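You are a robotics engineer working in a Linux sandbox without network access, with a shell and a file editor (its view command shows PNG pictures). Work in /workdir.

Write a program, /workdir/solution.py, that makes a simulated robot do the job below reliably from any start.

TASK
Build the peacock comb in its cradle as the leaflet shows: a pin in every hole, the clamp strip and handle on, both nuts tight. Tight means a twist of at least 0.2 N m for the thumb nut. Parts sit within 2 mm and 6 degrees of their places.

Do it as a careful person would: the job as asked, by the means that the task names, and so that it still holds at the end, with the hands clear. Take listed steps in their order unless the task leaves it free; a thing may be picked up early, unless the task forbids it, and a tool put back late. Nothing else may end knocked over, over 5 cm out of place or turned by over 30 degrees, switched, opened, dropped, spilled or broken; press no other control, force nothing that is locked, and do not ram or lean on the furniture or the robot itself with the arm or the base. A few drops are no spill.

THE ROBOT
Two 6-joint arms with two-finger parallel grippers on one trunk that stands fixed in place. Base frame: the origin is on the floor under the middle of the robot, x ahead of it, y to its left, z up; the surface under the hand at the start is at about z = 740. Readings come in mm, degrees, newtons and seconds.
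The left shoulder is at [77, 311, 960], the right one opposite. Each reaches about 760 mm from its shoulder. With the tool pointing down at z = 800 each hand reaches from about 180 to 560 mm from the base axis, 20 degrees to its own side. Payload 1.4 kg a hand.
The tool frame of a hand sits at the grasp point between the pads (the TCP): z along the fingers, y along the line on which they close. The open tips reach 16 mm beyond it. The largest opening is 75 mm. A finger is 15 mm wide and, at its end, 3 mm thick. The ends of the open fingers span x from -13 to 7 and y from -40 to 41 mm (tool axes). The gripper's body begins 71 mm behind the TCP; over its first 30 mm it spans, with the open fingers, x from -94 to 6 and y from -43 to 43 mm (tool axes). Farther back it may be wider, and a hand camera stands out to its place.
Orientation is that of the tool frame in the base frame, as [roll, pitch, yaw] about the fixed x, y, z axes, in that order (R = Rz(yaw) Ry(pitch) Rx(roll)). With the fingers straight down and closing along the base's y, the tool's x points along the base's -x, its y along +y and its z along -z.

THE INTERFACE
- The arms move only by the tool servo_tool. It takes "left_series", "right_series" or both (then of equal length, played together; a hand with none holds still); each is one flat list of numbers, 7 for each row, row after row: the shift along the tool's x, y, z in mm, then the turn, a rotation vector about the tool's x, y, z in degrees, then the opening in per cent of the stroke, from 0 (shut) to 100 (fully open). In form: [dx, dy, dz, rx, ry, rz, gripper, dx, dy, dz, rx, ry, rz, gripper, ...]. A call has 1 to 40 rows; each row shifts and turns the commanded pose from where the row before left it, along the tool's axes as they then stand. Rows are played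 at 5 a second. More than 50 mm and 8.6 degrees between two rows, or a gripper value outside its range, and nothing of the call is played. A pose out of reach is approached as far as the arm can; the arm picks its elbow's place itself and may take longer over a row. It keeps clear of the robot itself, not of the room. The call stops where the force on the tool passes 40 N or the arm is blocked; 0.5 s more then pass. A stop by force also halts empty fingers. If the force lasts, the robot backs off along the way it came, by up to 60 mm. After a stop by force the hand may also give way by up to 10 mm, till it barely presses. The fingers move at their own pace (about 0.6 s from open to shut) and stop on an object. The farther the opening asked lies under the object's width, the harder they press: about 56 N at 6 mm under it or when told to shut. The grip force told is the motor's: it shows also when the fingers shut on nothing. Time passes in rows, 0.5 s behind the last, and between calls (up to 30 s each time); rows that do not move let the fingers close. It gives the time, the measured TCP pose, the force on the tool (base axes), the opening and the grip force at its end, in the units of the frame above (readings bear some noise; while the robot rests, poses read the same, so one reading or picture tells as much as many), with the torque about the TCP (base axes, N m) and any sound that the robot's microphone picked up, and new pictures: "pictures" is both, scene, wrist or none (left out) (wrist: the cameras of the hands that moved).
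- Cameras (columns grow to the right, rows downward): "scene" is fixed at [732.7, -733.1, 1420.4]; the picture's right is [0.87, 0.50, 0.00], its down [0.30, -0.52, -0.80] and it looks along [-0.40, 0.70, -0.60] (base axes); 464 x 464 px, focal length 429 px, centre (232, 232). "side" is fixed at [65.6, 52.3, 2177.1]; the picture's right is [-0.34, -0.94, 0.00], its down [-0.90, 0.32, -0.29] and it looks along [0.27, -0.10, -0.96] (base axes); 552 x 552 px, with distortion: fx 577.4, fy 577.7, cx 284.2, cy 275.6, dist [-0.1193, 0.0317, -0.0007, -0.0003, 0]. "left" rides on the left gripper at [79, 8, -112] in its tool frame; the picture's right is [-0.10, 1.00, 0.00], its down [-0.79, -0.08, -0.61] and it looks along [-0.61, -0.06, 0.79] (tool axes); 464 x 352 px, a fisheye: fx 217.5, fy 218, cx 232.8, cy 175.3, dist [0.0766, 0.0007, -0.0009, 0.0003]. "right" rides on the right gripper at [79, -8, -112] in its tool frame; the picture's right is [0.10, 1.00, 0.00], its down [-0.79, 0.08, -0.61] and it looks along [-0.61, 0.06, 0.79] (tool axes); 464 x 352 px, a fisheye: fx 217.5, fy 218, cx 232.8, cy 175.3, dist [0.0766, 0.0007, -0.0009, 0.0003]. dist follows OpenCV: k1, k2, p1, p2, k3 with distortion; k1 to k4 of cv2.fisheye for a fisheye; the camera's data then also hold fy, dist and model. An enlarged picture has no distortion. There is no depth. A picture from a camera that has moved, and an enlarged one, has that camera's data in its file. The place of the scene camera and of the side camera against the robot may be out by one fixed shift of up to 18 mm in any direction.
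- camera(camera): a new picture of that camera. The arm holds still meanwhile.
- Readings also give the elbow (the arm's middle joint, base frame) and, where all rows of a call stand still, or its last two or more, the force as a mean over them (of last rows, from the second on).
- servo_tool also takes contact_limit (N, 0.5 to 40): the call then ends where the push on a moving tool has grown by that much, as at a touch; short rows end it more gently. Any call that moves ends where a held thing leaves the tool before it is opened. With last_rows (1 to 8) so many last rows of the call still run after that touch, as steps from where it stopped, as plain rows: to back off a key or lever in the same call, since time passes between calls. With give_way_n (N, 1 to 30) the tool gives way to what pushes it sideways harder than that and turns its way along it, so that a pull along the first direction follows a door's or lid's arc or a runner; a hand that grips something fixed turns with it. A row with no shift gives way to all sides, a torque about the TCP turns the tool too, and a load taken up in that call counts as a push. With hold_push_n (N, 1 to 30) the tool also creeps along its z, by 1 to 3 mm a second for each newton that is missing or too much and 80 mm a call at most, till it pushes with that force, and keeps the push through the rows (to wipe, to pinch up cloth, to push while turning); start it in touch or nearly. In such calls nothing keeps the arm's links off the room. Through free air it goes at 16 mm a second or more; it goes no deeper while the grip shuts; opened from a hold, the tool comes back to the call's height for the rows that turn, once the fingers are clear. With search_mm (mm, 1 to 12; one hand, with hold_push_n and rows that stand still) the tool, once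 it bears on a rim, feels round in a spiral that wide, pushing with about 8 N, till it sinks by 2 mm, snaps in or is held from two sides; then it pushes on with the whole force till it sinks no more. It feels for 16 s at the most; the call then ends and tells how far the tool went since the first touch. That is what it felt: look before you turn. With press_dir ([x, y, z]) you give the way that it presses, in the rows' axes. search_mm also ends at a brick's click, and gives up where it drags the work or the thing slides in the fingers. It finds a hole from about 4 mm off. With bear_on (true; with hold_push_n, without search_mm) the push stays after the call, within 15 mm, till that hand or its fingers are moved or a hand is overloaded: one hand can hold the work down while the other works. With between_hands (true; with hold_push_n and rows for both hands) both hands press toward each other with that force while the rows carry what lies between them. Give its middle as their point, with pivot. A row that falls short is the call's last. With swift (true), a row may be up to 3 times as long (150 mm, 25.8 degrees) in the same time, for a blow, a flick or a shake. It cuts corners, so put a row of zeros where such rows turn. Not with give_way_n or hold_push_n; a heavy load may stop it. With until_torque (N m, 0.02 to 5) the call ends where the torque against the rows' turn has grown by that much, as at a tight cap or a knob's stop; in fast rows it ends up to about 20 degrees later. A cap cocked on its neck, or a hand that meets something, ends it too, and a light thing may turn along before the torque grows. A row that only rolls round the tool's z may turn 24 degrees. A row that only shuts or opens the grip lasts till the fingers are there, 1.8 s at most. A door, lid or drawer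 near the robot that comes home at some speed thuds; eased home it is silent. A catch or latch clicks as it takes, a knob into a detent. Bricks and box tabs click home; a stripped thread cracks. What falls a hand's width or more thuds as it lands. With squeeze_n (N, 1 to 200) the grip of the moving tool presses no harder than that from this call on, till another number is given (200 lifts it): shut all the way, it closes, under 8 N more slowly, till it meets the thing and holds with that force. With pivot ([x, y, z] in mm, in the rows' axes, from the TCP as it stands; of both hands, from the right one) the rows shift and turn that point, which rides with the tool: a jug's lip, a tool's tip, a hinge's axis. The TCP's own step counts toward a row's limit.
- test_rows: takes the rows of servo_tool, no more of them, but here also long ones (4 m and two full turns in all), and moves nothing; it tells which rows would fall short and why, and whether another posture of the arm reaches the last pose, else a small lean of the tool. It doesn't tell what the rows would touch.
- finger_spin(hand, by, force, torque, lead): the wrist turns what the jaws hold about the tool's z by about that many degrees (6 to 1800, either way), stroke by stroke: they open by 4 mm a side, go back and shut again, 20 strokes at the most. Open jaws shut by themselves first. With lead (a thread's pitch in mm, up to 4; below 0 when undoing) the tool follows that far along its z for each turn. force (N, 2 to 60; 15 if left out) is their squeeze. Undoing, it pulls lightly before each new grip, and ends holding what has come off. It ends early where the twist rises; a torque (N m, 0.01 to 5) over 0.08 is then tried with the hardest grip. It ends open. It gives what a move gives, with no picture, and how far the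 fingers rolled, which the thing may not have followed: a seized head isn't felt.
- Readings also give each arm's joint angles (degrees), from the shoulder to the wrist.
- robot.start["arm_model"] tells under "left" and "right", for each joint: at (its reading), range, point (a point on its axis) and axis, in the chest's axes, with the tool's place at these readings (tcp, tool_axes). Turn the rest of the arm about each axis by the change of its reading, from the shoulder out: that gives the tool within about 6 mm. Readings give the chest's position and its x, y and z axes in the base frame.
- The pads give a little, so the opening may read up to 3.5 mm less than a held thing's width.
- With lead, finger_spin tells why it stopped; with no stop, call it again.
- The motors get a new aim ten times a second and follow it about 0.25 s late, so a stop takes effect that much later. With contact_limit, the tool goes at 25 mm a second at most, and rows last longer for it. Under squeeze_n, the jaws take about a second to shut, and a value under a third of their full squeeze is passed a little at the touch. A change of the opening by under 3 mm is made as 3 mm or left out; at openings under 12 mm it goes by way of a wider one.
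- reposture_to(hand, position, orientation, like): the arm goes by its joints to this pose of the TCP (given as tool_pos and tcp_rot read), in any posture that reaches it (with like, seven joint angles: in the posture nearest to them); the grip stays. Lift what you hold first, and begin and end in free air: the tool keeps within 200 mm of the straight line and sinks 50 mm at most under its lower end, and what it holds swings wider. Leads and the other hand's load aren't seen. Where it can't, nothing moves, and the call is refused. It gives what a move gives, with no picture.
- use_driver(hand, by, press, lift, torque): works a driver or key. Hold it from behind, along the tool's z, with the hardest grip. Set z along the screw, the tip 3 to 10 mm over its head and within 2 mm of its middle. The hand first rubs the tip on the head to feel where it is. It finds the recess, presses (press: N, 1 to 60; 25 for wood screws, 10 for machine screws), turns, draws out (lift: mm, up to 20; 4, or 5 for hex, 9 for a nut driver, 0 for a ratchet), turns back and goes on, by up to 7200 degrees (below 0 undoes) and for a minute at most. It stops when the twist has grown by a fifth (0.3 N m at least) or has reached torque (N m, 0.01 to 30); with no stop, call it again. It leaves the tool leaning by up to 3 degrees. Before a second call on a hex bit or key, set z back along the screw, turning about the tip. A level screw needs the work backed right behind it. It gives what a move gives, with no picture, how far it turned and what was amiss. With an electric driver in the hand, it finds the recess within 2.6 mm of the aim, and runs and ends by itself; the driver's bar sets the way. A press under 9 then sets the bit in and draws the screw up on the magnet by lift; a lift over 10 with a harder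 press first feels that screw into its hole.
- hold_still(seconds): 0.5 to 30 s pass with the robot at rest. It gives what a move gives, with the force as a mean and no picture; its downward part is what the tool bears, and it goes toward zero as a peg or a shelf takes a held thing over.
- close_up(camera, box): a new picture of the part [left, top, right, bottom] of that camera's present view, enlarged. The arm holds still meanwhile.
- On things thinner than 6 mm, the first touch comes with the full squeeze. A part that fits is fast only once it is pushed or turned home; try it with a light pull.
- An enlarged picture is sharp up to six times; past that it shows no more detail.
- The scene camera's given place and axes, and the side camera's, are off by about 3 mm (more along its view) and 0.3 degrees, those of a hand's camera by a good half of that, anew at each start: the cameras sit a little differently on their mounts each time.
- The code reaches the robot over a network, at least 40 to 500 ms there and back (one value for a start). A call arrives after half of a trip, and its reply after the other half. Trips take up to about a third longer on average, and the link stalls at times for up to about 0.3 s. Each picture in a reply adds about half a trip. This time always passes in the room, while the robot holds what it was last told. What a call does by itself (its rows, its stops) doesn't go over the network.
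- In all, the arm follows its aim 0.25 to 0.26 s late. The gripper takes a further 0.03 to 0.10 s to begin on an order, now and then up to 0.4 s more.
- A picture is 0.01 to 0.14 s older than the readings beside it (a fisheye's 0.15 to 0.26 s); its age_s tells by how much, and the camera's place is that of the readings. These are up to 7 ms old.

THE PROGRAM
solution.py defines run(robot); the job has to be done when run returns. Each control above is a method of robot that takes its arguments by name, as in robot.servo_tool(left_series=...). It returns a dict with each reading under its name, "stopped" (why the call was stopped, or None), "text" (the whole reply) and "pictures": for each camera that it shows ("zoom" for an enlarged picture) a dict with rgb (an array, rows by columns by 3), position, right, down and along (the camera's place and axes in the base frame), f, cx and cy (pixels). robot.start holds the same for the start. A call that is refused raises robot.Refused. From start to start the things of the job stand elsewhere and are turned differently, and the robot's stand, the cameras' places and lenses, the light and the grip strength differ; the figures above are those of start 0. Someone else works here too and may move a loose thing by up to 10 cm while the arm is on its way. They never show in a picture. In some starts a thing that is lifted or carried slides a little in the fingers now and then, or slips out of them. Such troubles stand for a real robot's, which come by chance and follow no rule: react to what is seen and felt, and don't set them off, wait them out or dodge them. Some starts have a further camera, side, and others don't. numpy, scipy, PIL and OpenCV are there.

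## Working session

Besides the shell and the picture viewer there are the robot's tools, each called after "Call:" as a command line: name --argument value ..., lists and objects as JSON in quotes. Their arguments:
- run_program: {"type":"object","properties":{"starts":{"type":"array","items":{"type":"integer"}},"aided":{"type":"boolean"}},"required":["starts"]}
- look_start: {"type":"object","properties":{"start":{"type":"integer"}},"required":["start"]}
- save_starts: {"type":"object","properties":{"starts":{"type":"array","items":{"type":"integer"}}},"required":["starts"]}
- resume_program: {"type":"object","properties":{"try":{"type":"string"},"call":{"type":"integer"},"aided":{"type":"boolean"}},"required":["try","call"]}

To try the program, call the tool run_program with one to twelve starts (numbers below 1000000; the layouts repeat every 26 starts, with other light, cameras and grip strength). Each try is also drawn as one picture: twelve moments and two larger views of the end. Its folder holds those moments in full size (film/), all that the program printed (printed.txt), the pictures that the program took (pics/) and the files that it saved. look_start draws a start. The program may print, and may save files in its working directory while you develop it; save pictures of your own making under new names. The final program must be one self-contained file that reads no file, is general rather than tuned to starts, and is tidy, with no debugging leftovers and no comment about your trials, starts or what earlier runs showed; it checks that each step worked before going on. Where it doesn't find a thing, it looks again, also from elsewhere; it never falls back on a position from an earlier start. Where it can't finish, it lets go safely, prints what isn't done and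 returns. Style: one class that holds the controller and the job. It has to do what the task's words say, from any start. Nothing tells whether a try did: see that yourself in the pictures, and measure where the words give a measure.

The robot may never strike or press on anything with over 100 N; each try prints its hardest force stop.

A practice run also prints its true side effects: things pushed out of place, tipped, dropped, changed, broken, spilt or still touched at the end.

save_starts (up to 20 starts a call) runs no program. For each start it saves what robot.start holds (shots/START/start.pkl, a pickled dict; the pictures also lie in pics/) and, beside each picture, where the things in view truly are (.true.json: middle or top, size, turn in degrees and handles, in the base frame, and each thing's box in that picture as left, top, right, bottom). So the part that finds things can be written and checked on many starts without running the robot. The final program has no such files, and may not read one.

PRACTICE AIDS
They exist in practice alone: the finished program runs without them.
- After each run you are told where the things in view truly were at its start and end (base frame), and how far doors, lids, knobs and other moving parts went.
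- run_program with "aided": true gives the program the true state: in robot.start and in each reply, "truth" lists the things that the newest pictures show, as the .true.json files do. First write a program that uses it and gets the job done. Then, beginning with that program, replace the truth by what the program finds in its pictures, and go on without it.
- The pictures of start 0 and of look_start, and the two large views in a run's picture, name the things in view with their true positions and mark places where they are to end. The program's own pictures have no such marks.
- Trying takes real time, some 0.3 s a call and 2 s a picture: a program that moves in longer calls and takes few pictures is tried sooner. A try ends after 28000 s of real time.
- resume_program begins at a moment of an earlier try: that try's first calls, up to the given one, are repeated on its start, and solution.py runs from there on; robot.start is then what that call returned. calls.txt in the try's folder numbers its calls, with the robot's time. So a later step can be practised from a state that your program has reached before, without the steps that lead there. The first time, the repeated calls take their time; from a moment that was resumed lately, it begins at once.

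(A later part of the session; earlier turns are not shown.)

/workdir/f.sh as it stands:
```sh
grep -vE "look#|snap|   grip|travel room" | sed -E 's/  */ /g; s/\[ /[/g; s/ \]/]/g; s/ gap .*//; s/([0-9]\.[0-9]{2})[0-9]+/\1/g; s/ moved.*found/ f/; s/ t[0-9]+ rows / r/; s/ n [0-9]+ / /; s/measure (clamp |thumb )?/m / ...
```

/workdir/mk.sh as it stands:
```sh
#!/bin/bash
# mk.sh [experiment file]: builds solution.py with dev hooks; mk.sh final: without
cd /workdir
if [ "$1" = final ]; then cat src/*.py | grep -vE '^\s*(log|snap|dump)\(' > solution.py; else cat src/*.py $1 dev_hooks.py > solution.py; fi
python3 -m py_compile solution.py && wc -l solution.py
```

```bash
cd /workdir; sed -n 291,560p src/f_job.py
```

```text
            weigh = demands(G, leads, 0.8, 2.5, 2.5, slide[:3] + np.cross(slide[3:] * DEG, leads.mean(0) - G[:3, 3]))
            miss = np.linalg.norm(weigh @ between(self.pose(hand), G, G[:3, 3]))
            log('   miss', miss)
            if miss < 1.4:
                return
            before = hand.q
            self.trim(hand, G, weigh)
            if hand.q is before:
                return
            self.watch_load(hand)

    def offset(self, thing, goal):
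        """How far a thing's leading points lie beside and above those of its goal, and its tilt against it."""
        goal = max((goal @ frame(R=R) for R in thing.kind.turns), key=lambda T: T[:3, 0] @ thing.pose[:3, 0])
        off = at(thing.pose, thing.kind.leads) - at(goal, thing.kind.leads)
        return np.linalg.norm(off[:, :2], axis=1).max(), off[:, 2].max(), np.arccos(min(1, thing.pose[2, 2])) / DEG

    def sits(self, thing, goal):
        beside, above, tilt = self.offset(thing, goal)
        log('   sits', beside, above, tilt)
        return beside < 3 and abs(above) < 2 and tilt < 5

    def start_in(self, hand, entry, goal):
        """Sinks the load from over its entry pose, and farther if it only rubs; tells whether it has entered."""
        thing = hand.load
        for depth in (8, 18):
            self.sink(hand, thing.pose[2, 3] - max(entry[2, 3] - depth, goal[2, 3] + 9 - depth))
            self.watch_load(hand)
            beside, above, _ = self.offset(thing, entry)
            log('   entered', beside, above)
            if beside > 2.5 or above < -2.5:
                return beside < 2.5
        return False

    def insert(self, hand, goal):
        """Starts the load into its hole or onto its studs, and lowers it home."""
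        thing = hand.load
        entry = frame(Z * (thing.kind.entry - goal[2, 3])) @ goal
        self.travel(hand, frame(Z * 15) @ entry @ inv(hand.grip), picture=True)
        self.stand_by(self.other(hand), np.r_[goal[:2, 3], 835])
        for _ in range(5):
            self.watch_load(hand)
            self.line_up(hand, entry)
            if self.start_in(hand, entry, goal):
                self.play(hand, self.line(hand, goal @ inv(hand.grip), 4), picture=True, free=False)
                self.watch_load(hand)
                if self.offset(thing, goal)[1] < max(4, 0.4 * (entry[2, 3] - goal[2, 3])):
                    return
            self.rise(hand, entry[2, 3] + 14 - at(thing.pose, thing.kind.leads * (1, 1, 0))[:, 2].min(), True)
        raise Unfinished(f'the {thing.kind.name} does not go in')

    def back_off(self, hand, gap):
        self.play(hand, gap=gap)
        T = self.pose(hand)
        self.play(hand, self.line(hand, frame(way_out(T) * 40) @ T), picture=True)

    def let_go(self, hand):
        thing, hand.load = hand.load, None
        self.back_off(hand, thing.kind.opening)

    def lay_down(self, hand, place):
        """Lets the load go just over the board; it is then to be found anew."""
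        thing = hand.load
        self.travel(hand, frame(Z * 20) @ place @ inv(hand.grip), picture=True)
        with suppress(Unfinished):
            self.watch_load(hand)
        G = place @ inv(hand.grip)
        self.play(hand, self.line(hand, frame(Z * 3) @ G, 5))
        self.sink(hand, max(1, at(thing.pose, thing.kind.body.points)[:, 2].min() - BOARD_TOP))
        self.let_go(hand)
        thing.last, thing.pose = None, None

    def recover(self, goal):
        """Frees both hands after a mishap."""
        for hand in self.hands:
            if hand.load:
                thing = hand.load
                self.rise(hand, np.clip(thing.kind.entry + 14 - thing.pose[2, 3], 5, 70))
                places = self.free_places(thing, goal, [lay for lays in thing.kind.lays for lay in lays], False)
                places += [(10, thing.last)] * int(lies_low(thing.last))
                place = self.easiest(hand, thing, places, inv(hand.grip), 60.0)[1]
                if place is None:
                    self.let_go(hand)
                    thing.pose = None
                else:
                    self.lay_down(hand, place)
            elif hand.gap < 1:
                self.back_off(hand, PINS.opening)

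    def mount(self, thing, goal):
        """Puts a part in its place, with fresh tries after a mishap."""
        reason, lookout = f'the {thing.kind.name} does not stay in its place', 0
        for _ in range(8):
            if thing.pose is None:
                self.survey(thing, goal, lookout)
            if self.sits(thing, goal):
                thing.loose = False
                dump(self)
                return
            way = direct = self.plan_direct(thing, thing.pose, goal)
            if direct is None or direct.cost > 5:
                way = self.plan_detour(thing, goal, direct.cost - 3 if direct else 60) or direct
            if way is None:
                reason, lookout = f'the {thing.kind.name} lies where no hand can take it', (lookout + 1) % len(LOOKOUTS)
                thing.last, thing.pose = None, None
                continue
            log('PLAN', thing.kind.name, 'direct' if way is direct else 'DETOUR', way.hand.name, way.cost, (way.start @ way.hold)[:3, 2], (way.goal @ way.hold)[:3, 2], way.goal[:3, 3])
            try:
                self.take(thing, way)
                if way is direct:
                    self.insert(way.hand, way.goal)
                    self.let_go(way.hand)
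                    self.confirm(self.hands, thing, spread((1, 1, 2), 1))
                else:
                    self.lay_down(way.hand, way.goal)
            except Unfinished as mishap:
                reason = mishap
                log('MISHAP', mishap)
                way.hand.troubles.append(way.hand.q)
                self.recover(goal)
        raise Unfinished(reason)

    # ------------------------------------------------------------ turning the nuts

    def sweep(self, hand, nut):
        """The widest run of holds round a nut, in the order of tightening."""
        place = frame(nut.pose[:3, 3])
        middle, best = self.heading(hand, nut.pose[:3, 3]), (-20.0, None)
        for pitch in range(16, 47, 6):
            holds = [grip(Z * 9, PAD, middle - k * NUT_STEP, pitch) for k in range(-13, 14)]
            costs = np.array([self.strain(hand, place @ hold) + 100 * (self.room(hand, place @ hold, NUT_CLEAR, nut) < 1.5) for hold in holds])
            for count in range(18, 6, -1):
                for k in range(len(holds) - count + 1):
                    score = count * NUT_STEP / 20 - costs[k:k + count].max() - ((pitch - 20) / 12) ** 2
                    if score > best[0]:
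                        best = (score, holds[k:k + count])
        if best[1] is None:
            raise Unfinished('no hand can turn the thumb nut')
        log('SWEEP', hand.name, best[0], len(best[1]), best[1][0][:3, 2])
        return best[1]

    def through(self, hand, poses):
        path = [hand.q]
        for T in poses:
            path.append(self.posture(hand, T, path[-1])[0])
        return path[1:]

    def stroke(self, hand, nut, holds, most, twist):
        """Turns a nut by one grip, feeling the twist on the way; tells whether it has taken the given one."""
        if not self.close_on(hand, frame(nut.pose[:3, 3]) @ holds[0], NUTS.width):
            self.back_off(hand, NUT_CLEAR)
            raise Unfinished('the fingers do not get hold of the thumb nut')
        start, running = self.pose(hand), nut.pose[2, 3] > NUT_SEAT + 1.2
        axis, count, pace = at(start, PAD), min(len(holds) - 1, int(most / NUT_STEP) + 1), 9 if running else 1
        step = -NUT_STEP * np.array([0, 0, 2 * THREAD_PITCH / 360, 0, 0, 1])
        poses = [nudge(step * (k + 1), axis) @ start for k in range(count)]
        felt = [0.0]
        for k in range(0, count, pace):
            ran = self.play(hand, self.through(hand, poses[k:k + pace]), free=False)
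            moment = self.reply[hand.name + '_moment'][2]
            if running or not nut.idle:
                nut.idle.append(moment)
            felt.append((felt[-1] + 2 * (moment - np.median(nut.idle))) / 3)
            if not ran or felt[-1] > twist or sum(t > twist * 0.6 for t in felt) > 7:
                break
        by = -between(start, self.pose(hand), axis)[5]
        log('STROKE', hand.name[0], round(by), np.array(felt[1:]), 'z %.2f' % nut.pose[2, 3])
        self.play(hand, gap=NUT_CLEAR)
        nut.pose = frame(-Z * by / 360 * THREAD_PITCH) @ nut.pose
        place = frame(nut.pose[:3, 3])
        self.play(hand, self.through(hand, [place @ hold for hold in holds[max(0, round(by / NUT_STEP) - 1)::-1]]), picture=True)
        return max(felt) > 0.85 * twist

    def screw(self, hand, nut, height, twist):
        """Turns a nut down to a height, or till it takes a twist above that of running free; tells whether it does."""
        holds = self.sweep(hand, nut)
        G = frame(nut.pose[:3, 3]) @ holds[0]
        self.travel(hand, frame(Z * 25) @ G, NUT_CLEAR, True)
        self.play(hand, self.line(hand, G, 5), picture=True)
        for _ in range(60):
            reckoned = nut.pose = frame((0, STUD_Y * hand.side, nut.pose[2, 3]))
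            self.measure([hand], nut, spread((0.5, 0.5, 0.4), 0.5))
            nut.pose = frame(reckoned[:3, 3] + (nut.pose - reckoned)[:3, 3] * (1, 1, 0.35))
            left = (nut.pose[2, 3] - height) / THREAD_PITCH * 360
            if left < 20 or self.stroke(hand, nut, holds, left, twist):
                self.back_off(hand, NUT_CLEAR)
                return left >= 20
        self.back_off(hand, NUT_CLEAR)
        raise Unfinished('a thumb nut does not run down its stud')

    def tighten(self, hand, nut):
        if not self.screw(hand, nut, NUT_SEAT - 3, TIGHT):
            raise Unfinished('a thumb nut does not get tight')
        if nut.pose[2, 3] > NUT_SEAT + 2:
            raise Unfinished('a thumb nut binds above its seat')

    # ------------------------------------------------------------ the job

    def nearest(self, kind, goal):
        loose = [t for t in self.things if t.kind is kind and t.loose]
        return min(loose, key=lambda t: np.inf if t.pose is None else abs(t.pose[1, 3] - goal[1, 3]))

    def get_ready(self):
        for hand in self.hands:
            self.park(hand)
        if not any(self.find_kit(name) for name in ('scene', 'side', 'scene') if name in self.robot.start['pictures']):
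            raise Unfinished('the kit is nowhere to be seen')
        for hand in self.hands:
            self.calibrate(hand)
            self.stand_by(hand, Z * HANDLE_SEAT)

    def put_pins(self):
        for hole in NEAR_ROW + FAR_ROW:
            goal = frame((*hole, BAR_TOP))
            self.mount(self.nearest(PINS, goal), goal)

    def put_strip(self):
        self.mount(self.nearest(STRIPS, np.eye(4)), frame(Z * STRIP_SEAT))

    def put_handle(self):
        self.mount(self.nearest(HANDLES, np.eye(4)), frame(Z * HANDLE_SEAT))

    def put_nuts(self):
        """The strip rocks on the outer pins, so the first nut waits just over its seat till the second bears."""
        for hand, height in zip(self.hands, (NUT_SEAT + 0.6, NUT_SEAT - 2)):
            goal = frame((0, STUD_Y * hand.side, THREAD_TOP))
            hand.nut = self.nearest(NUTS, goal)
            self.mount(hand.nut, goal)
            self.screw(hand, hand.nut, height, SNUG)

    def tighten_nuts(self):
        for hand in (*self.hands, self.hands[0]):
            self.tighten(hand, hand.nut)

    def build(self):
        steps = [('finding the kit', self.get_ready), ('the pins', self.put_pins), ('the clamp strip', self.put_strip),
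                 ('the handle', self.put_handle), ('the thumb nuts', self.put_nuts), ('tightening the nuts', self.tighten_nuts)]
        try:
            while steps:
                steps[0][1]()
                steps.pop(0)
                dump(self)
            print('The comb is built and both nuts are tight.')
        except (Unfinished, self.robot.Refused) as reason:
            print(f'Not done: {", ".join(name for name, _ in steps)} ({reason}).')
        with suppress(Unfinished, self.robot.Refused):
            self.recover(np.eye(4))
        for hand in self.hands:
            with suppress(Unfinished, self.robot.Refused):
                self.park(hand)


def run(robot):
    CombBuilder(robot).build()
```

```bash
cd /workdir; grep -n "MISHAP\|PLAN thumb" runs/037_start34/dev.txt | cut -c1-100; awk '/PLAN thumb nut DETOUR/{f=1} f' runs/037_start34/dev.txt | grep -vE "look#|travel room" | head -60 | ./f.sh 150
```

```text
743:PLAN thumb nut DETOUR right 1.5099055032548458 [ 0.25  0.21 -0.95] [ 0.56  0.32 -0.77] [-105.  -
773:MISHAP the thumb nut slipped out of the fingers
824:PLAN thumb nut DETOUR right 3.5787880121581055 [ 0.04 -0.26 -0.97] [ 0.78  0.   -0.63] [-111.36 
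832:MISHAP the thumb nut is not where it was
880:PLAN thumb nut DETOUR right 8.844155905067803 [ 0.1  -0.07 -0.99] [ 0.81  0.   -0.59] [-113.22  
957:PLAN thumb nut DETOUR left 6.398946264789254 [ 0.63  0.17 -0.76] [ 0.    0.5  -0.87] [-105.     
1023:PLAN thumb nut direct left 0.03351271857949465 [ 0.29 -0.13 -0.95] [ 0.36 -0.1  -0.93] [  0. 10
1382:PLAN thumb nut direct right 2.6948119576060527 [ 0.58  0.17 -0.8 ] [ 0.56  0.32 -0.77] [   0. -
PLAN thumb nut DETOUR right 1.50 [0.25 0.21 -0.95] [0.56 0.32 -0.77] [-105. -90. 754.]
#328 l r18 at [-221.5 408.3 999.1] err [-0.2 -0.6 -1. -0.2 0.3 -0.2] dq [-54.9 -0.1 -11.8 33.8 8.9 -3.9] F [-0.3, -0.5, -1.2] [-0.02, -0.02, 0.0]
#329 r r22 at [-206.9 -33.9 799.5] err [-1.7 -1.9 -2. -0.2 0.3 -0.3] dq [23.4 -20.2 60. -28.7 23.3 -21.1] F [-0.2, 0.3, 0.8] [0.0, 0.02, 0.01]
 m nut [-185.71 -24.8 746.25] [-0.64 0.3 0.71] f 0.41 1 merit 0.41
#331 r r2 at [-198.6 -28.6 778.5] err [0.8 -1.5 -0.8 -0.4 0.1 -0.1] dq [-0.4 4.5 -1. -4. -0.1 -0.8] F [-1.4, -1.6, 1.4] [-0.06, 0.03, -0.03]
 m nut [-185.74 -24.39 746.34] [-0.64 0.3 0.71] f 0.40 1 merit 0.40
#333 r r3 at [-193.1 -19.7 766.6] err [2.8 3.7 1.4 0.7 -0.5 -0.1] dq [0. 2.8 -0.7 -2.6 -0.3 -0.1] F [-0.1, 0.6, 0.3] [-0.03, -0.01, -0.01]
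#334 r r2 at [-195.4 -22.2 765.3] err [0.6 0.7 0.3 0.1 -0.2 0.] dq [0. 0. 0. 1.1 -0.2 0.] F [-1.4, -1.5, 1.0] [0.01, -0.02, 0.0]
#335 r r1 at [-195.1 -21.7 765.7] err [0.8 1. 0.6 0.2 -0.2 0.2] dq [0. 0. 0. 0. 0. 0.8] F [0.2, 0.3, 0.0] [-0.03, -0.01, 0.0]
#336 r r1 at [-195.2 -21.7 765.2] err [0.4 0.7 1.2 0.2 -0.1 0.] dq [0. 0.3 0. 0. 0. 0.] F [-1.8, -0.8, 4.7] [0.04, 0.02, 0.0]
#337 r r1 at [-195.1 -22. 765.4] err [0.8 1. 0.6 0.2 -0.2 0.1] dq [0. 0. 0. 0.5 0. -0.6] F [-0.5, -0.6, 0.5] [0.04, 0.0, -0.05]
#338 r r2 at [-195.4 -22.5 765.4] err [0.4 0.1 0.3 -0. -0.1 0.1] dq [0. 0. 0. 0. 0. 1.2] F [-0.7, -1.3, 0.5] [0.02, 0.03, 0.09]
#339 r r1 at [-195.3 -22.4 765.2] err [0.1 0.5 1. 0.1 -0. -0.3] dq [0. 0.2 0. 0. 0. -0.5] F [-1.3, -1.4, 4.1] [0.03, 0.09, 0.0]
#340 r r0 at [-194.4 -21. 765.9] err [1. 1.4 0.7 0.1 -0.2 0.2] dq F [-0.1, -0.6, 2.9] [0.01, 0.05, -0.07]
 MOVED thumb nut [314.0, 1.0, 777.0] 32.0 45
#342 r r4 at [-201.7 -29.2 791.9] err [0.2 -1.1 -0.3 -0.4 0.2 0.2] dq [0.3 -5.6 1.4 4.2 0.1 0.3] F [1.4, 1.8, -1.7] [0.02, -0.05, 0.07]
 !! call 343 servo_tool stopped in row 11 (right hand): the held thing left the tool; the commanded pose is now the measured one ['stopped in row 11 (
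 MOVED thumb nut [286.0, -10.0, 747.0] 170.0 180
MISHAP the thumb nut slipped out of the fingers
#344 r r0 at [-180.8 -47. 810.7] err [0.5 0.9 0.2 0.1 -0.1 0.] dq F [0.3, 0.4, -1.1] [0.02, 0.01, -0.01]
#346 r r3 at [-193.8 -51.9 852.5] err [1. 0.3 4.7 0.1 0.1 -0.1] dq [1.2 -7.2 0.2 7.1 0.5 1.1] F [1.3, -0.6, -0.7] [-0.01, 0.02, 0.1]
#347 l r17 at [-188.9 187.4 1001.3] err [1. -2.6 1.2 -0.7 -0.1 0.1] dq [50.3 -0.9 0.9 -2.1 7.6 31.5] F [1.6, 0.1, 0.8] [-0.02, 0.05, -0.07]
#348 r r24 at [-189.7 -190.7 997.4] err [0.3 -0.4 -2.5 -0.1 0. 0.2] dq [-27.3 -13.6 -22.3 44.1 -0.5 76.6] F [-1.1, 0.1, -1.6] [0.0, -0.04, 0.03]
 examine thumb nut [-185.74 -24.39 746.34] -> [-187.23 -24.21 745.78] [-0.66 0.3 0.69] merit 0.05 found 0.06 n 168
 examine thumb nut [0. 108. 838.] -> [-6.75 109.34 831.17] [0.13 0.07 0.99] merit 0.09 found 0.09 n 124
 examine thumb nut [-46.09 -58.38 753.69] -> [-45.8 -58.92 753.74] [0.06 -0. 1.] merit 0.40 found 0.40 n 152
 examine thumb nut [-228.19 -38.26 740.] -> [-226.46 -34.25 754.34] [-0.99 -0. -0.15] merit 0.29 found 0.32 n 128
 examine thumb nut [-216.23 -352.34 740.] -> [-219.7 -340.99 750.09] [0.33 -0.83 0.46] merit 0.08 found 0.08 n 171
 examine thumb nut [-210.24 265.57 740.] -> [-211.96 255.21 741.32] [0.16 0.54 0.83] merit 0.06 found 0.07 n 161
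 examine thumb nut [-21.83 -71.13 753.] -> [-21.15 -73.72 770.83] [0.09 0.99 -0.07] merit 0.10 found 0.11 n 154
 examine thumb nut [-219.22 278.8 740.] -> [-217.25 284.95 753.04] [0.46 -0.89 -0.04] merit 0.06 found 0.07 n 151
 examine thumb nut [125.23 -389.21 740.] -> [116.13 -388.86 731.67] [0.24 -0.04 0.97] merit 0.14 found 0.90 n 7
 examine thumb nut [-27.82 -54.49 753.] -> [-45.17 -59.62 753.48] [0.79 0.49 0.38] merit 0.09 found 0.28 n 25
 sits 267.43 -83.66 98.58
PLAN thumb nut DETOUR right 3.57 [0.04 -0.26 -0.97] [0.78 0. -0.63] [-111.36 -90. 759.54]
#372 r r40 at [-236. -20.4 801.4] err [1.3 0.9 -1.2 -0.2 -0.2 -0.2] dq [37.5 35.2 -0.4 -8.2 4.5 -131.] F [-0.9, -3.1, 0.6] [-0.01, -0.01, 0.0]
 wide [-225.04 -37.2 753.98] merit 0.08 for 0.10
 m nut [-224.64 -35.14 754.27] [-0.99 0.01 -0.14] f 0.10 1 merit 0.10
MISHAP the thumb nut is not where it was
#374 l r3 at [-189. 188. 1001.2] err [1. -2. 1.1 -0.4 -0.1 -0.2] dq [-0.3 -0.1 0.5 -0.1 0.6 -0.4] F [1.5, -0.9, 2.1] [-0.05, -0.01, 0.01]
#376 r r40 at [-191.2 -190.2 998.7] err [-1.2 0. -1.1 -0.1 0.5 0.2] dq [-37.4 -35.9 0.7 9. -4.6 131.] F [2.1, 2.0, 0.7] [-0.01, -0.06, 0.03]
 examine thumb nut [-226.46 -34.25 754.34] -> [-226.61 -38.93 754.98] [-0.99 0. -0.15] merit 0.23 found 0.34 n 122
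 examine thumb nut [0. 108. 838.] -> [-7.13 110.04 831.22] [0.16 0.02 0.99] merit 0.10 found 0.10 n 122
 examine thumb nut [-45.8 -58.92 753.74] -> [-45.83 -58.8 753.79] [0.05 -0. 1.] merit 0.40 found 0.40 n 151
```

```bash
cd /workdir; awk '/PLAN thumb nut DETOUR/{f=1} f' runs/037_start60/dev.txt | grep -vE "look#|travel room" | head -24 | ./f.sh 150; cat dev_hooks.py | head -70
```

```text
PLAN thumb nut DETOUR right 2.06 [0.21 0.19 -0.96] [0.56 0.32 -0.77] [-105. -90. 754.]
#319 l r18 at [-219.4 405.4 1000.7] err [0.6 -1.5 0.6 0. -0.4 -0.3] dq [-54.5 -1.3 -11.7 34.4 8.7 -3.8] F [0.7, -1.2, -1.7] [-0.05, 0.01, 0.02]
#320 r r21 at [-203.2 -32.2 799.9] err [-0.6 -1. -1.4 0.1 0.2 -0.] dq [21.9 -18.4 56.2 -23.1 20.9 -25.2] F [1.0, -0.7, 1.1] [0.0, 0.04, 0.02]
 m nut [-185.84 -24.16 745.59] [-0.63 0.3 0.71] f 0.36 1 merit 0.36
#322 r r2 at [-200. -25.9 779.] err [-1.6 0. -0.1 -0.1 0.2 0.3] dq [0.3 4.2 -0.5 -4.2 0.7 -0.2] F [-1.0, -2.2, 0.9] [-0.03, 0.04, -0.04]
 m nut [-185.85 -24.09 745.85] [-0.64 0.29 0.71] f 0.37 1 merit 0.37
#324 r r3 at [-196.3 -23.5 764.6] err [-0.6 -0.7 -0.3 -0. 0.1 -0.1] dq [-0.2 2.9 -0.5 -2.7 0.2 0.] F [-1.3, -1.9, 1.0] [0.01, 0.03, 0.02]
#325 r r1 at [-196.2 -23.6 764.9] err [-0.3 -0.6 0. -0. 0.1 -0.2] dq [0. 0. 0. 0. 0. -0.8] F [-1.3, 0.0, -0.1] [-0.01, 0.03, -0.06]
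#326 r r0 at [-194.8 -20.7 766.1] err [1.3 2.9 1.3 0.4 -0.2 0.3] dq F [0.5, 2.5, -1.0] [0.02, 0.01, -0.01]
 MOVED thumb nut [315.0, 9.0, 777.0] 39.0 44
#328 r r4 at [-200.4 -25.4 792.2] err [-1.1 0.3 -0.9 0. -0. 0.3] dq [0.1 -5.4 1. 4.4 0. 0.1] F [1.6, 2.3, -1.3] [0.04, -0.05, 0.0]
 MOVED thumb nut [411.0, -62.0, 783.0] -71.0 2
#329 r r31 at [-109.3 -96. 794.5] err [-0.1 0.7 -0.3 -0. 0.1 0.2] dq [-23. -2.4 8.5 -29.1 -1.6 84.4] F [1.1, -0.3, 1.2] [-0.02, 0.04, 0.05]
 wide [-100.76 -91.09 775.56] merit 0.49 for 0.08
 m nut [-100.76 -91.09 775.56] [-0.02 -0. 1.] f 0.49 1 merit 0.49
 MOVED thumb nut [406.0, -59.0, 764.0] -71.0 0
#332 r r4 at [-113. -95.1 776.7] err [0. -0.4 0.7 -0.1 -0.2 0.1] dq [0.3 3.1 0. -1.8 -0.1 0.8] F [-1.4, -2.3, 1.5] [-0.06, -0.03, 0.05]
#333 r r2 at [-114.6 -95.1 772.9] err [0.1 1.3 0.9 -0. -0. 0.1] dq [0. 0.7 0. 0. 0. 0.] F [-0.2, 0.0, 0.7] [-0.03, 0.05, 0.01]
#334 r r0 at [-114.7 -95.5 773.2] err [-0.1 -0.5 0.3 -0. -0. -0.1] dq F [-0.8, -0.7, 1.1] [0.03, -0.03, 0.03]


# ================= dev hooks
import pickle,time,traceback
np.set_printoptions(precision=2,suppress=True,linewidth=220)
_T0=time.time();_LOG=open('dev.txt','w');_DATA=[]
def log(*a): print(*a,file=_LOG,flush=True)
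def _draw(view,things,others=(),s=2,sp=3.0):
    im=cv2.resize(view.rgb.astype(np.uint8),None,fx=s,fy=s,interpolation=cv2.INTER_CUBIC)
    for i,(b,T) in enumerate(things):
        l=outline(view,b,T,[*others,*[t for j,t in enumerate(things) if j!=i],*getattr(view,'hidden',())],sp)
        for u,sg in zip(project(view,l.points),l.sign):
            cv2.circle(im,tuple(int(round(x)) for x in ((u+.5)*s-.5)*4),3,(0,255,0) if sg else (0,255,255),-1,cv2.LINE_AA,2)
    return im
_N=[0]
def snap(tag,views,things,others=(),s=1.25):
    if not views: return
    ims=[_draw(v,things,others,s=s,sp=5.0) for v in views];h=max(i.shape[0] for i in ims)
    im=np.concatenate([np.pad(i,((0,h-i.shape[0]),(0,0),(0,0))) for i in ims],1)
    _N[0]+=1;cv2.imwrite('v%03d_%s.jpg'%(_N[0],tag.replace(' ','_')),im[:,:,::-1]);log('   snap',_N[0],tag)
_TRUTH=[];_LAST={};_NAMES=('comb pin','clamp strip','comb handle','thumb nut')
class _Counter:
    def __init__(s,r): s._r=r;s.n=0
    def __getattr__(s,k):
        v=getattr(s._r,k)
        if k in('start','Refused') or not callable(v): return v
        def f(*a,**kw):
            s.n+=1;r=v(*a,**kw)
            extra=[l for l in r.get('text','').split('\n') if l and not l.startswith(('time_s','left_','right_','chest','left joints','right joints','stops so far'))]
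            if r.get('stopped') or (extra and k not in('camera','close_up')): log('  !! call',s.n,k,r.get('stopped'),extra)
            for t in (r.get('truth') or {}).get('things',[]) if isinstance(r.get('truth'),dict) else r.get('truth') or []:
                if t['name'] in _TRUTH and k!='close_up': log('      TRUE',t['name'],t['centre'],t['yaw'],t['tilt'],t['foot_top_z'],{k:v for k,v in t.items() if k not in('name','centre','yaw','tilt','foot_top_z','size','box')})
            tr=r.get('truth')
            if tr and k!='close_up':
                tr=tr.get('things',[]) if isinstance(tr,dict) else tr;_DATA.append(dict(kind='truth',n=s.n,things=tr))
                for t in tr:
                    old=_LAST.get(t['name'],[])
                    if t['name'] in _NAMES and old and min(np.linalg.norm(np.array(t['centre'])-o) for o in old)>12 and t['centre'][2]<785: log('      MOVED',t['name'],t['centre'],t['yaw'],t['tilt'])
                    _LAST.setdefault(t['name'],[]).append(np.array(t['centre']))
            return r
        return f
_play=CombBuilder.play
def _p(self,hand,path=(),*a,**k):
    q0=hand.q;T0=self.pose(hand);want=true_pose(hand,path[-1],hand.slack)[0] if len(path) else T0
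    r=_play(self,hand,path,*a,**k);T=self.pose(hand);n=hand.name
    log('#%d'%self.robot.n,n[0],'t%.0f'%self.reply['time_s'],'rows',len(path),'at',T[:3,3].round(1),'err',between(want,T,want[:3,3]).round(1),'dq',(path[-1]-q0).round(1) if len(path) else '','F',self.reply[n+'_ft_force'],self.reply[n+'_moment'],'gap',hand.gap,self.reply[n+'_grasp_force'])
    _DATA.append(dict(kind='play',h=n,q0=q0,path=np.array(path),q=hand.q,cmd=inverse(hand.chain,hand.aim,hand.q)[0],free=k.get('free',True),tau=torques(hand.chain,hand.q),drag=hand.drag.copy(),n=self.robot.n))
    return r
CombBuilder.play=_p
_pv=CombBuilder.place_view
def _v(self,hand,picture,*a,**k):
    v=_pv(self,hand,picture,*a,**k);v.n=self.robot.n;v.hand=hand.name;return v
CombBuilder.place_view=_v
_fit=fit
_BODIES=dict(KIT=KIT,PIN=PIN,STRIP=STRIP,HANDLE=HANDLE,NUT=NUT,DESK=DESK)
def _name(b): return next((k for k,v in _BODIES.items() if v is b),None)
def fit(views,body,T,cov,pivot=None,others=(),*a,**k):
    r=_fit(views,body,T,cov,pivot,others,*a,**k)
    if _name(body) not in (None,'KIT'):
        _DATA.append(dict(kind='fit',body=_name(body),T=T,cov=cov,pivot=pivot,others=[(_name(b),P) for b,P in others],pose=r.pose,found=r.found,snap=_N[0]+1,
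            views=[dict(n=getattr(v,'n',None),hand=getattr(v,'hand',None),pose=v.pose,hidden=[(abs(b.solids[0].points[:,1]).min()*2,P) for b,P in v.hidden]) for v in views]))
    return r
def dump(b):
    hs=[SimpleNamespace(**{**vars(h),'view':None,'load':None if h.load is None else [t is h.load for t in b.things].index(True),'nut':None if h.nut is None else [t is h.nut for t in b.things].index(True)}) for h in b.hands]
    pickle.dump((hs,[{**vars(t),'kind':t.kind.name} for t in b.things]),open('state_%d.pkl'%b.robot.n,'wb'));log('STATE',b.robot.n,'cpu %.0f real %.0f'%(time.process_time(),time.time()-_T0))
def restore(robot,path,start=0):
    b=CombBuilder(SimpleNamespace(start=pickle.load(open('/workdir/shots/%d/start.pkl'%start,'rb'))));b.robot=robot
    if path:
        b.hands,ts=pickle.load(open('/workdir/'+path,'rb'));K={k.name:k for k in (PINS,STRIPS,HANDLES,NUTS)}
        b.things=[SimpleNamespace(**{**t,'kind':K[t['kind']]}) for t in ts]
```

```bash
cd /workdir; mkdir -p old/src_037; cp src/*.py old/src_037/; ./mk.sh
```

```text
1630 solution.py
```

Call:
run_program --starts '[78,79,80,81,83,84,85,87,88,90,92,93]' --aided true

```text
start 78: the program ran to its end; ended at 1502 s after 732 calls; force stops 0; side effects: none; picture: runs/038_start78/film.png
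truly, at the start (base frame, mm): comb pin middle [531.0, 180.0, 788.0], turned -90.0 degrees; comb pin middle [531.0, 222.0, 788.0], turned -90.0 degrees; comb pin middle [531.0, 264.0, 788.0], turned -90.0 degrees; comb pin middle [531.0, 306.0, 788.0], turned -90.0 degrees; comb pin middle [531.0, -220.0, 788.0], turned -90.0 degrees; comb pin middle [531.0, -262.0, 788.0], turned -90.0 degrees; comb pin middle [531.0, -304.0, 788.0], turned -90.0 degrees; comb pin middle [531.0, -346.0, 788.0], turned -90.0 degrees; clamp strip middle [406.0, 180.0, 765.0], turned -90.0 degrees; comb handle middle [406.0, -220.0, 775.0], turned -90.0 degrees; thumb nut middle [428.0, -66.0, 760.0], turned 125.0 degrees; thumb nut middle [456.0, -192.0, 760.0], turned -65.0 degrees; comb bar middle [511.0, -20.0, 821.0], turned -90.0 degrees; kit board middle [481.0, -20.0, 773.0], turned -90.0 degrees
truly, at the end (base frame, mm): comb pin middle [500.0, 57.0, 790.0], turned -105.0 degrees; comb pin middle [500.0, 13.0, 790.0], turned -105.0 degrees; comb pin middle [500.0, -31.0, 790.0], turned -75.0 degrees; comb pin middle [499.0, -75.0, 790.0], turned -60.0 degrees; comb pin middle [521.0, -97.0, 790.0], turned -74.0 degrees; clamp strip middle [511.0, -20.0, 825.0], turned -91.0 degrees; comb handle middle [511.0, -20.0, 851.0], turned -90.0 degrees; thumb nut middle [512.0, 88.0, 839.0], turned 75.0 degrees; thumb nut middle [510.0, -128.0, 839.0], turned -66.0 degrees
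The comb is built and both nuts are tight.

start 79: the program ran to its end; ended at 1602 s after 740 calls; force stops 0; side effects: none; picture: runs/038_start79/film.png
truly, at the start (base frame, mm): comb pin middle [531.0, 180.0, 788.0], turned -90.0 degrees; comb pin middle [531.0, 222.0, 788.0], turned -90.0 degrees; comb pin middle [531.0, 264.0, 788.0], turned -90.0 degrees; comb pin middle [531.0, 306.0, 788.0], turned -90.0 degrees; comb pin middle [531.0, -220.0, 788.0], turned -90.0 degrees; comb pin middle [531.0, -262.0, 788.0], turned -90.0 degrees; comb pin middle [531.0, -304.0, 788.0], turned -90.0 degrees; comb pin middle [531.0, -346.0, 788.0], turned -90.0 degrees; clamp strip middle [406.0, 180.0, 765.0], turned -90.0 degrees; comb handle middle [450.0, -450.0, 760.0], turned -8.0 degrees; thumb nut middle [336.0, 202.0, 760.0], turned 86.0 degrees; thumb nut middle [495.0, -203.0, 760.0], turned -40.0 degrees
truly, at the end (base frame, mm): comb pin middle [500.0, 57.0, 790.0], turned -105.0 degrees; comb pin middle [500.0, 13.0, 790.0], turned -105.0 degrees; comb pin middle [499.0, -31.0, 790.0], turned -75.0 degrees; comb pin middle [499.0, -75.0, 790.0], turned -61.0 degrees; comb pin middle [521.0, -97.0, 790.0], turned -76.0 degrees; comb pin middle [521.0, -53.0, 790.0], turned -61.0 degrees; clamp strip middle [511.0, -20.0, 825.0], turned -91.0 degrees; comb handle middle [511.0, -20.0, 851.0], turned 89.0 degrees; thumb nut middle [512.0, 88.0, 839.0], turned -22.0 degrees; thumb nut middle [510.0, -128.0, 839.0], turned -9.0 degrees
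The comb is built and both nuts are tight.

start 80: the program ran to its end; ended at 1627 s after 719 calls; force stops 0; side effects: none; picture: runs/038_start80/film.png
truly, at the start (base frame, mm): comb pin middle [531.0, 230.0, 788.0], turned -90.0 degrees; comb pin middle [531.0, 272.0, 788.0], turned -90.0 degrees; comb pin middle [531.0, 314.0, 788.0], turned -90.0 degrees; comb pin middle [531.0, 356.0, 788.0], turned -90.0 degrees; comb pin middle [531.0, -170.0, 788.0], turned -90.0 degrees; comb pin middle [531.0, -212.0, 788.0], turned -90.0 degrees; comb pin middle [531.0, -254.0, 788.0], turned -90.0 degrees; comb pin middle [531.0, -296.0, 788.0], turned -90.0 degrees; clamp strip middle [406.0, 230.0, 765.0], turned -90.0 degrees; comb handle middle [436.0, -205.0, 775.0], turned 78.0 degrees; thumb nut middle [462.0, -25.0, 760.0], turned 166.0 degrees; thumb nut middle [360.0, -117.0, 760.0], turned -99.0 degrees
truly, at the end (base frame, mm): comb pin middle [500.0, 107.0, 790.0], turned -105.0 degrees; comb pin middle [501.0, 63.0, 790.0], turned -120.0 degrees; comb pin middle [522.0, 41.0, 790.0], turned -120.0 degrees; comb pin middle [522.0, 85.0, 790.0], turned -135.0 degrees; comb pin middle [500.0, 19.0, 790.0], turned -75.0 degrees; comb pin middle [500.0, -25.0, 790.0], turned -75.0 degrees; comb pin middle [522.0, -47.0, 790.0], turned -76.0 degrees; comb pin middle [522.0, -3.0, 790.0], turned -60.0 degrees; clamp strip middle [511.0, 31.0, 825.0], turned -91.0 degrees; comb handle middle [512.0, 31.0, 851.0], turned 90.0 degrees; thumb nut middle [512.0, 138.0, 840.0], turned 177.0 degrees; thumb nut middle [510.0, -78.0, 839.0], turned 168.0 degrees
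The comb is built and both nuts are tight.

start 81: the program ran to its end; ended at 1594 s after 720 calls; force stops 0; side effects: none; picture: runs/038_start81/film.png
truly, at the start (base frame, mm): comb pin middle [531.0, 230.0, 788.0], turned -90.0 degrees; comb pin middle [531.0, 272.0, 788.0], turned -90.0 degrees; comb pin middle [531.0, 314.0, 788.0], turned -90.0 degrees; comb pin middle [531.0, 356.0, 788.0], turned -90.0 degrees; comb pin middle [531.0, -170.0, 788.0], turned -90.0 degrees; comb pin middle [531.0, -212.0, 788.0], turned -90.0 degrees; comb pin middle [531.0, -254.0, 788.0], turned -90.0 degrees; comb pin middle [531.0, -296.0, 788.0], turned -90.0 degrees; clamp strip middle [406.0, 230.0, 765.0], turned -90.0 degrees; comb handle middle [436.0, -325.0, 770.0], turned -90.0 degrees; thumb nut middle [337.0, -124.0, 760.0], turned -175.0 degrees; thumb nut middle [348.0, 260.0, 760.0], turned -52.0 degrees; comb bar middle [511.0, 30.0, 821.0], turned -90.0 degrees; kit board middle [481.0, 30.0, 773.0], turned -90.0 degrees
truly, at the end (base frame, mm): comb pin middle [500.0, 108.0, 790.0], turned -105.0 degrees; comb pin middle [500.0, 64.0, 790.0], turned -120.0 degrees; comb pin middle [522.0, 41.0, 790.0], turned -120.0 degrees; comb pin middle [522.0, 86.0, 790.0], turned -121.0 degrees; comb pin middle [500.0, 20.0, 790.0], turned -75.0 degrees; comb pin middle [500.0, -24.0, 790.0], turned -75.0 degrees; comb pin middle [521.0, -2.0, 790.0], turned -61.0 degrees; clamp strip middle [512.0, 31.0, 825.0], turned -90.0 degrees; comb handle middle [511.0, 31.0, 851.0], turned 90.0 degrees; thumb nut middle [510.0, -78.0, 839.0], turned 9.0 degrees; thumb nut middle [512.0, 138.0, 839.0], turned -106.0 degrees
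The comb is built and both nuts are tight.

start 83: the program ran to its end; ended at 1778 s after 766 calls; force stops 0; side effects: none; picture: runs/038_start83/film.png
truly, at the start (base frame, mm): comb pin middle [531.0, 130.0, 788.0], turned -90.0 degrees; comb pin middle [531.0, 172.0, 788.0], turned -90.0 degrees; comb pin middle [531.0, 214.0, 788.0], turned -90.0 degrees; comb pin middle [531.0, 256.0, 788.0], turned -90.0 degrees; comb pin middle [531.0, -270.0, 788.0], turned -90.0 degrees; comb pin middle [531.0, -312.0, 788.0], turned -90.0 degrees; comb pin middle [531.0, -354.0, 788.0], turned -90.0 degrees; comb pin middle [531.0, -396.0, 788.0], turned -90.0 degrees; clamp strip middle [406.0, 130.0, 765.0], turned -90.0 degrees; comb handle middle [336.0, -291.0, 770.0], turned -109.0 degrees; thumb nut middle [315.0, 63.0, 753.0], turned 90.0 degrees; thumb nut middle [469.0, 118.0, 760.0], turned -108.0 degrees; comb bar middle [511.0, -70.0, 821.0], turned -90.0 degrees; kit board middle [481.0, -70.0, 773.0], turned -90.0 degrees
truly, at the end (base frame, mm): comb pin middle [501.0, 7.0, 790.0], turned -106.0 degrees; comb pin middle [500.0, -36.0, 790.0], turned -105.0 degrees; comb pin middle [522.0, -58.0, 790.0], turned -121.0 degrees; comb pin middle [522.0, -15.0, 790.0], turned -121.0 degrees; comb pin middle [500.0, -81.0, 790.0], turned -60.0 degrees; comb pin middle [500.0, -125.0, 790.0], turned -76.0 degrees; comb pin middle [522.0, -146.0, 790.0], turned -61.0 degrees; comb pin middle [522.0, -103.0, 790.0], turned -60.0 degrees; clamp strip middle [511.0, -70.0, 825.0], turned -90.0 degrees; comb handle middle [511.0, -70.0, 851.0], turned -90.0 degrees; thumb nut middle [512.0, 39.0, 839.0], turned 164.0 degrees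; thumb nut middle [510.0, -177.0, 839.0], turned 134.0 degrees
The comb is built and both nuts are tight.

start 84: the program ran to its end; ended at 1528 s after 758 calls; force stops 0; side effects: none; picture: runs/038_start84/film.png
truly, at the start (base frame, mm): comb pin middle [531.0, 230.0, 788.0], turned -90.0 degrees; comb pin middle [531.0, 272.0, 788.0], turned -90.0 degrees; comb pin middle [531.0, 314.0, 788.0], turned -90.0 degrees; comb pin middle [531.0, 356.0, 788.0], turned -90.0 degrees; comb pin middle [531.0, -170.0, 788.0], turned -90.0 degrees; comb pin middle [531.0, -212.0, 788.0], turned -90.0 degrees; comb pin middle [531.0, -254.0, 788.0], turned -90.0 degrees; comb pin middle [531.0, -296.0, 788.0], turned -90.0 degrees; clamp strip middle [406.0, 230.0, 765.0], turned -90.0 degrees; comb handle middle [353.0, -162.0, 775.0], turned 70.0 degrees; thumb nut middle [487.0, 231.0, 760.0], turned 30.0 degrees; thumb nut middle [336.0, 57.0, 760.0], turned 5.0 degrees
truly, at the end (base frame, mm): comb pin middle [500.0, 107.0, 790.0], turned -106.0 degrees; comb pin middle [501.0, 63.0, 790.0], turned -121.0 degrees; comb pin middle [522.0, 41.0, 790.0], turned -120.0 degrees; comb pin middle [522.0, 85.0, 790.0], turned -120.0 degrees; comb pin middle [500.0, 19.0, 790.0], turned -76.0 degrees; comb pin middle [500.0, -25.0, 790.0], turned -76.0 degrees; comb pin middle [522.0, -47.0, 790.0], turned -75.0 degrees; comb pin middle [522.0, -3.0, 790.0], turned -61.0 degrees; clamp strip middle [512.0, 31.0, 825.0], turned -90.0 degrees; comb handle middle [511.0, 30.0, 851.0], turned 90.0 degrees; thumb nut middle [511.0, -77.0, 839.0], turned 53.0 degrees; thumb nut middle [512.0, 139.0, 839.0], turned 108.0 degrees
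The comb is built and both nuts are tight.

start 85: the program ran to its end; ended at 1622 s after 720 calls; force stops 0; side effects: none; picture: runs/038_start85/film.png
truly, at the start (base frame, mm): comb pin middle [531.0, 230.0, 788.0], turned -90.0 degrees; comb pin middle [531.0, 272.0, 788.0], turned -90.0 degrees; comb pin middle [531.0, 314.0, 788.0], turned -90.0 degrees; comb pin middle [531.0, 356.0, 788.0], turned -90.0 degrees; comb pin middle [531.0, -170.0, 788.0], turned -90.0 degrees; comb pin middle [531.0, -212.0, 788.0], turned -90.0 degrees; comb pin middle [531.0, -254.0, 788.0], turned -90.0 degrees; comb pin middle [531.0, -296.0, 788.0], turned -90.0 degrees; clamp strip middle [406.0, 230.0, 765.0], turned -90.0 degrees; comb handle middle [457.0, -199.0, 775.0], turned -88.0 degrees; thumb nut middle [361.0, -206.0, 760.0], turned 55.0 degrees; thumb nut middle [406.0, 42.0, 760.0], turned -56.0 degrees
truly, at the end (base frame, mm): comb pin middle [501.0, 107.0, 790.0], turned -106.0 degrees; comb pin middle [500.0, 63.0, 790.0], turned -120.0 degrees; comb pin middle [522.0, 41.0, 790.0], turned -121.0 degrees; comb pin middle [522.0, 85.0, 790.0], turned -137.0 degrees; comb pin middle [500.0, 19.0, 790.0], turned -61.0 degrees; comb pin middle [500.0, -25.0, 790.0], turned -76.0 degrees; comb pin middle [521.0, -46.0, 790.0], turned -91.0 degrees; comb pin middle [522.0, -3.0, 790.0], turned -61.0 degrees; clamp strip middle [511.0, 31.0, 825.0], turned -90.0 degrees; comb handle middle [512.0, 31.0, 851.0], turned -90.0 degrees; thumb nut middle [510.0, -78.0, 839.0], turned -7.0 degrees; thumb nut middle [512.0, 138.0, 839.0], turned -61.0 degrees
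The comb is built and both nuts are tight.

start 87: the program ran to its end; ended at 1569 s after 763 calls; force stops 0; side effects: none; picture: runs/038_start87/film.png
truly, at the start (base frame, mm): comb pin middle [531.0, 280.0, 788.0], turned -90.0 degrees; comb pin middle [531.0, 322.0, 788.0], turned -90.0 degrees; comb pin middle [531.0, 364.0, 788.0], turned -90.0 degrees; comb pin middle [531.0, 406.0, 788.0], turned -90.0 degrees; comb pin middle [531.0, -120.0, 788.0], turned -90.0 degrees; comb pin middle [531.0, -162.0, 788.0], turned -90.0 degrees; comb pin middle [531.0, -204.0, 788.0], turned -90.0 degrees; comb pin middle [531.0, -246.0, 788.0], turned -90.0 degrees; clamp strip middle [406.0, 280.0, 765.0], turned -90.0 degrees; comb handle middle [445.0, -235.0, 775.0], turned -87.0 degrees; thumb nut middle [336.0, 314.0, 760.0], turned -117.0 degrees; thumb nut middle [317.0, 79.0, 747.0], turned -85.0 degrees; comb bar middle [511.0, 80.0, 821.0], turned -90.0 degrees; kit board middle [481.0, 80.0, 773.0], turned -90.0 degrees
truly, at the end (base frame, mm): comb pin middle [501.0, 157.0, 790.0], turned -105.0 degrees; comb pin middle [501.0, 113.0, 790.0], turned -119.0 degrees; comb pin middle [522.0, 91.0, 790.0], turned -120.0 degrees; comb pin middle [523.0, 135.0, 790.0], turned -120.0 degrees; comb pin middle [500.0, 69.0, 790.0], turned -60.0 degrees; comb pin middle [500.0, 25.0, 790.0], turned -76.0 degrees; comb pin middle [522.0, 4.0, 790.0], turned -91.0 degrees; comb pin middle [522.0, 47.0, 790.0], turned -60.0 degrees; clamp strip middle [512.0, 80.0, 825.0], turned -90.0 degrees; comb handle middle [512.0, 80.0, 851.0], turned -90.0 degrees; thumb nut middle [510.0, -27.0, 839.0], turned 106.0 degrees; thumb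 nut middle [512.0, 189.0, 839.0], turned -105.0 degrees
The comb is built and both nuts are tight.

start 88: the program ran to its end; ended at 1607 s after 760 calls; force stops 0; side effects: none; picture: runs/038_start88/film.png
truly, at the start (base frame, mm): comb pin middle [531.0, 280.0, 788.0], turned -90.0 degrees; comb pin middle [531.0, 322.0, 788.0], turned -90.0 degrees; comb pin middle [531.0, 364.0, 788.0], turned -90.0 degrees; comb pin middle [531.0, 406.0, 788.0], turned -90.0 degrees; comb pin middle [531.0, -120.0, 788.0], turned -90.0 degrees; comb pin middle [531.0, -162.0, 788.0], turned -90.0 degrees; comb pin middle [531.0, -204.0, 788.0], turned -90.0 degrees; comb pin middle [531.0, -246.0, 788.0], turned -90.0 degrees; clamp strip middle [406.0, 280.0, 765.0], turned -90.0 degrees; comb handle middle [375.0, -164.0, 775.0], turned 115.0 degrees; thumb nut middle [347.0, 178.0, 760.0], turned 144.0 degrees; thumb nut middle [493.0, -215.0, 760.0], turned -157.0 degrees
truly, at the end (base frame, mm): comb pin middle [501.0, 157.0, 790.0], turned -105.0 degrees; comb pin middle [501.0, 113.0, 790.0], turned -121.0 degrees; comb pin middle [522.0, 91.0, 790.0], turned -120.0 degrees; comb pin middle [522.0, 135.0, 790.0], turned -135.0 degrees; comb pin middle [500.0, 70.0, 790.0], turned -61.0 degrees; comb pin middle [500.0, 26.0, 790.0], turned -61.0 degrees; comb pin middle [522.0, 3.0, 790.0], turned -91.0 degrees; comb pin middle [522.0, 47.0, 790.0], turned -46.0 degrees; clamp strip middle [511.0, 80.0, 825.0], turned -90.0 degrees; comb handle middle [511.0, 80.0, 851.0], turned 90.0 degrees; thumb nut middle [512.0, 189.0, 840.0], turned -178.0 degrees; thumb nut middle [510.0, -27.0, 839.0], turned 129.0 degrees
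The comb is built and both nuts are tight.

start 90: the program ran to its end; ended at 1765 s after 767 calls; force stops 0; side effects: none; picture: runs/038_start90/film.png
truly, at the start (base frame, mm): comb pin middle [531.0, 130.0, 788.0], turned -90.0 degrees; comb pin middle [531.0, 172.0, 788.0], turned -90.0 degrees; comb pin middle [531.0, 214.0, 788.0], turned -90.0 degrees; comb pin middle [531.0, 256.0, 788.0], turned -90.0 degrees; comb pin middle [531.0, -270.0, 788.0], turned -90.0 degrees; comb pin middle [531.0, -312.0, 788.0], turned -90.0 degrees; comb pin middle [531.0, -354.0, 788.0], turned -90.0 degrees; comb pin middle [531.0, -396.0, 788.0], turned -90.0 degrees; clamp strip middle [406.0, 130.0, 765.0], turned -90.0 degrees; comb handle middle [357.0, -167.0, 775.0], turned -77.0 degrees; thumb nut middle [449.0, -214.0, 760.0], turned 48.0 degrees; thumb nut middle [318.0, 78.0, 749.0], turned 31.0 degrees; comb bar middle [511.0, -70.0, 821.0], turned -90.0 degrees; kit board middle [481.0, -70.0, 773.0], turned -90.0 degrees
truly, at the end (base frame, mm): comb pin middle [501.0, 7.0, 790.0], turned -106.0 degrees; comb pin middle [501.0, -37.0, 790.0], turned -105.0 degrees; comb pin middle [522.0, -60.0, 790.0], turned -121.0 degrees; comb pin middle [522.0, -15.0, 790.0], turned -119.0 degrees; comb pin middle [500.0, -82.0, 790.0], turned -60.0 degrees; comb pin middle [500.0, -126.0, 790.0], turned -75.0 degrees; comb pin middle [521.0, -147.0, 790.0], turned -62.0 degrees; comb pin middle [522.0, -104.0, 790.0], turned -62.0 degrees; clamp strip middle [511.0, -70.0, 825.0], turned -90.0 degrees; comb handle middle [511.0, -70.0, 851.0], turned -90.0 degrees; thumb nut middle [510.0, -178.0, 839.0], turned -40.0 degrees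; thumb nut middle [512.0, 38.0, 839.0], turned 91.0 degrees
The comb is built and both nuts are tight.

start 92: the program ran to its end; ended at 1458 s after 733 calls; force stops 0; side effects: none; picture: runs/038_start92/film.png
truly, at the start (base frame, mm): comb pin middle [531.0, 130.0, 788.0], turned -90.0 degrees; comb pin middle [531.0, 172.0, 788.0], turned -90.0 degrees; comb pin middle [531.0, 214.0, 788.0], turned -90.0 degrees; comb pin middle [531.0, 256.0, 788.0], turned -90.0 degrees; comb pin middle [531.0, -270.0, 788.0], turned -90.0 degrees; comb pin middle [531.0, -312.0, 788.0], turned -90.0 degrees; comb pin middle [531.0, -354.0, 788.0], turned -90.0 degrees; comb pin middle [531.0, -396.0, 788.0], turned -90.0 degrees; clamp strip middle [406.0, 130.0, 765.0], turned -90.0 degrees; comb handle middle [359.0, -327.0, 775.0], turned -90.0 degrees; thumb nut middle [352.0, 25.0, 760.0], turned -148.0 degrees; thumb nut middle [407.0, -238.0, 760.0], turned -42.0 degrees
truly, at the end (base frame, mm): comb pin middle [501.0, 8.0, 790.0], turned -90.0 degrees; comb pin middle [501.0, -36.0, 790.0], turned -105.0 degrees; comb pin middle [522.0, -58.0, 790.0], turned -120.0 degrees; comb pin middle [500.0, -80.0, 790.0], turned -60.0 degrees; comb pin middle [500.0, -124.0, 790.0], turned -61.0 degrees; comb pin middle [522.0, -146.0, 790.0], turned -76.0 degrees; comb pin middle [522.0, -103.0, 790.0], turned -45.0 degrees; clamp strip middle [512.0, -69.0, 825.0], turned -90.0 degrees; comb handle middle [512.0, -70.0, 851.0], turned 90.0 degrees; thumb nut middle [512.0, 39.0, 839.0], turned 174.0 degrees; thumb nut middle [510.0, -177.0, 839.0], turned -121.0 degrees
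The comb is built and both nuts are tight.

start 93: the program ran to its end; ended at 1515 s after 756 calls; force stops 0; side effects: none; picture: runs/038_start93/film.png
truly, at the start (base frame, mm): comb pin middle [531.0, 230.0, 788.0], turned -90.0 degrees; comb pin middle [531.0, 272.0, 788.0], turned -90.0 degrees; comb pin middle [531.0, 314.0, 788.0], turned -90.0 degrees; comb pin middle [531.0, 356.0, 788.0], turned -90.0 degrees; comb pin middle [531.0, -170.0, 788.0], turned -90.0 degrees; comb pin middle [531.0, -212.0, 788.0], turned -90.0 degrees; comb pin middle [531.0, -254.0, 788.0], turned -90.0 degrees; comb pin middle [531.0, -296.0, 788.0], turned -90.0 degrees; clamp strip middle [406.0, 230.0, 765.0], turned -90.0 degrees; comb handle middle [371.0, -270.0, 775.0], turned -106.0 degrees; thumb nut middle [316.0, -53.0, 753.0], turned 90.0 degrees; thumb nut middle [456.0, -112.0, 760.0], turned -127.0 degrees
truly, at the end (base frame, mm): comb pin middle [500.0, 107.0, 790.0], turned -105.0 degrees; comb pin middle [500.0, 62.0, 790.0], turned -120.0 degrees; comb pin middle [522.0, 40.0, 790.0], turned -120.0 degrees; comb pin middle [522.0, 84.0, 790.0], turned -120.0 degrees; comb pin middle [500.0, 19.0, 790.0], turned -75.0 degrees; comb pin middle [500.0, -26.0, 790.0], turned -76.0 degrees; comb pin middle [521.0, -47.0, 790.0], turned -76.0 degrees; comb pin middle [522.0, -3.0, 790.0], turned -60.0 degrees; clamp strip middle [511.0, 29.0, 825.0], turned -90.0 degrees; comb handle middle [511.0, 30.0, 851.0], turned -90.0 degrees; thumb nut middle [512.0, 138.0, 839.0], turned -70.0 degrees; thumb nut middle [510.0, -78.0, 839.0], turned 174.0 degrees
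The comb is built and both nuts are tight.
```

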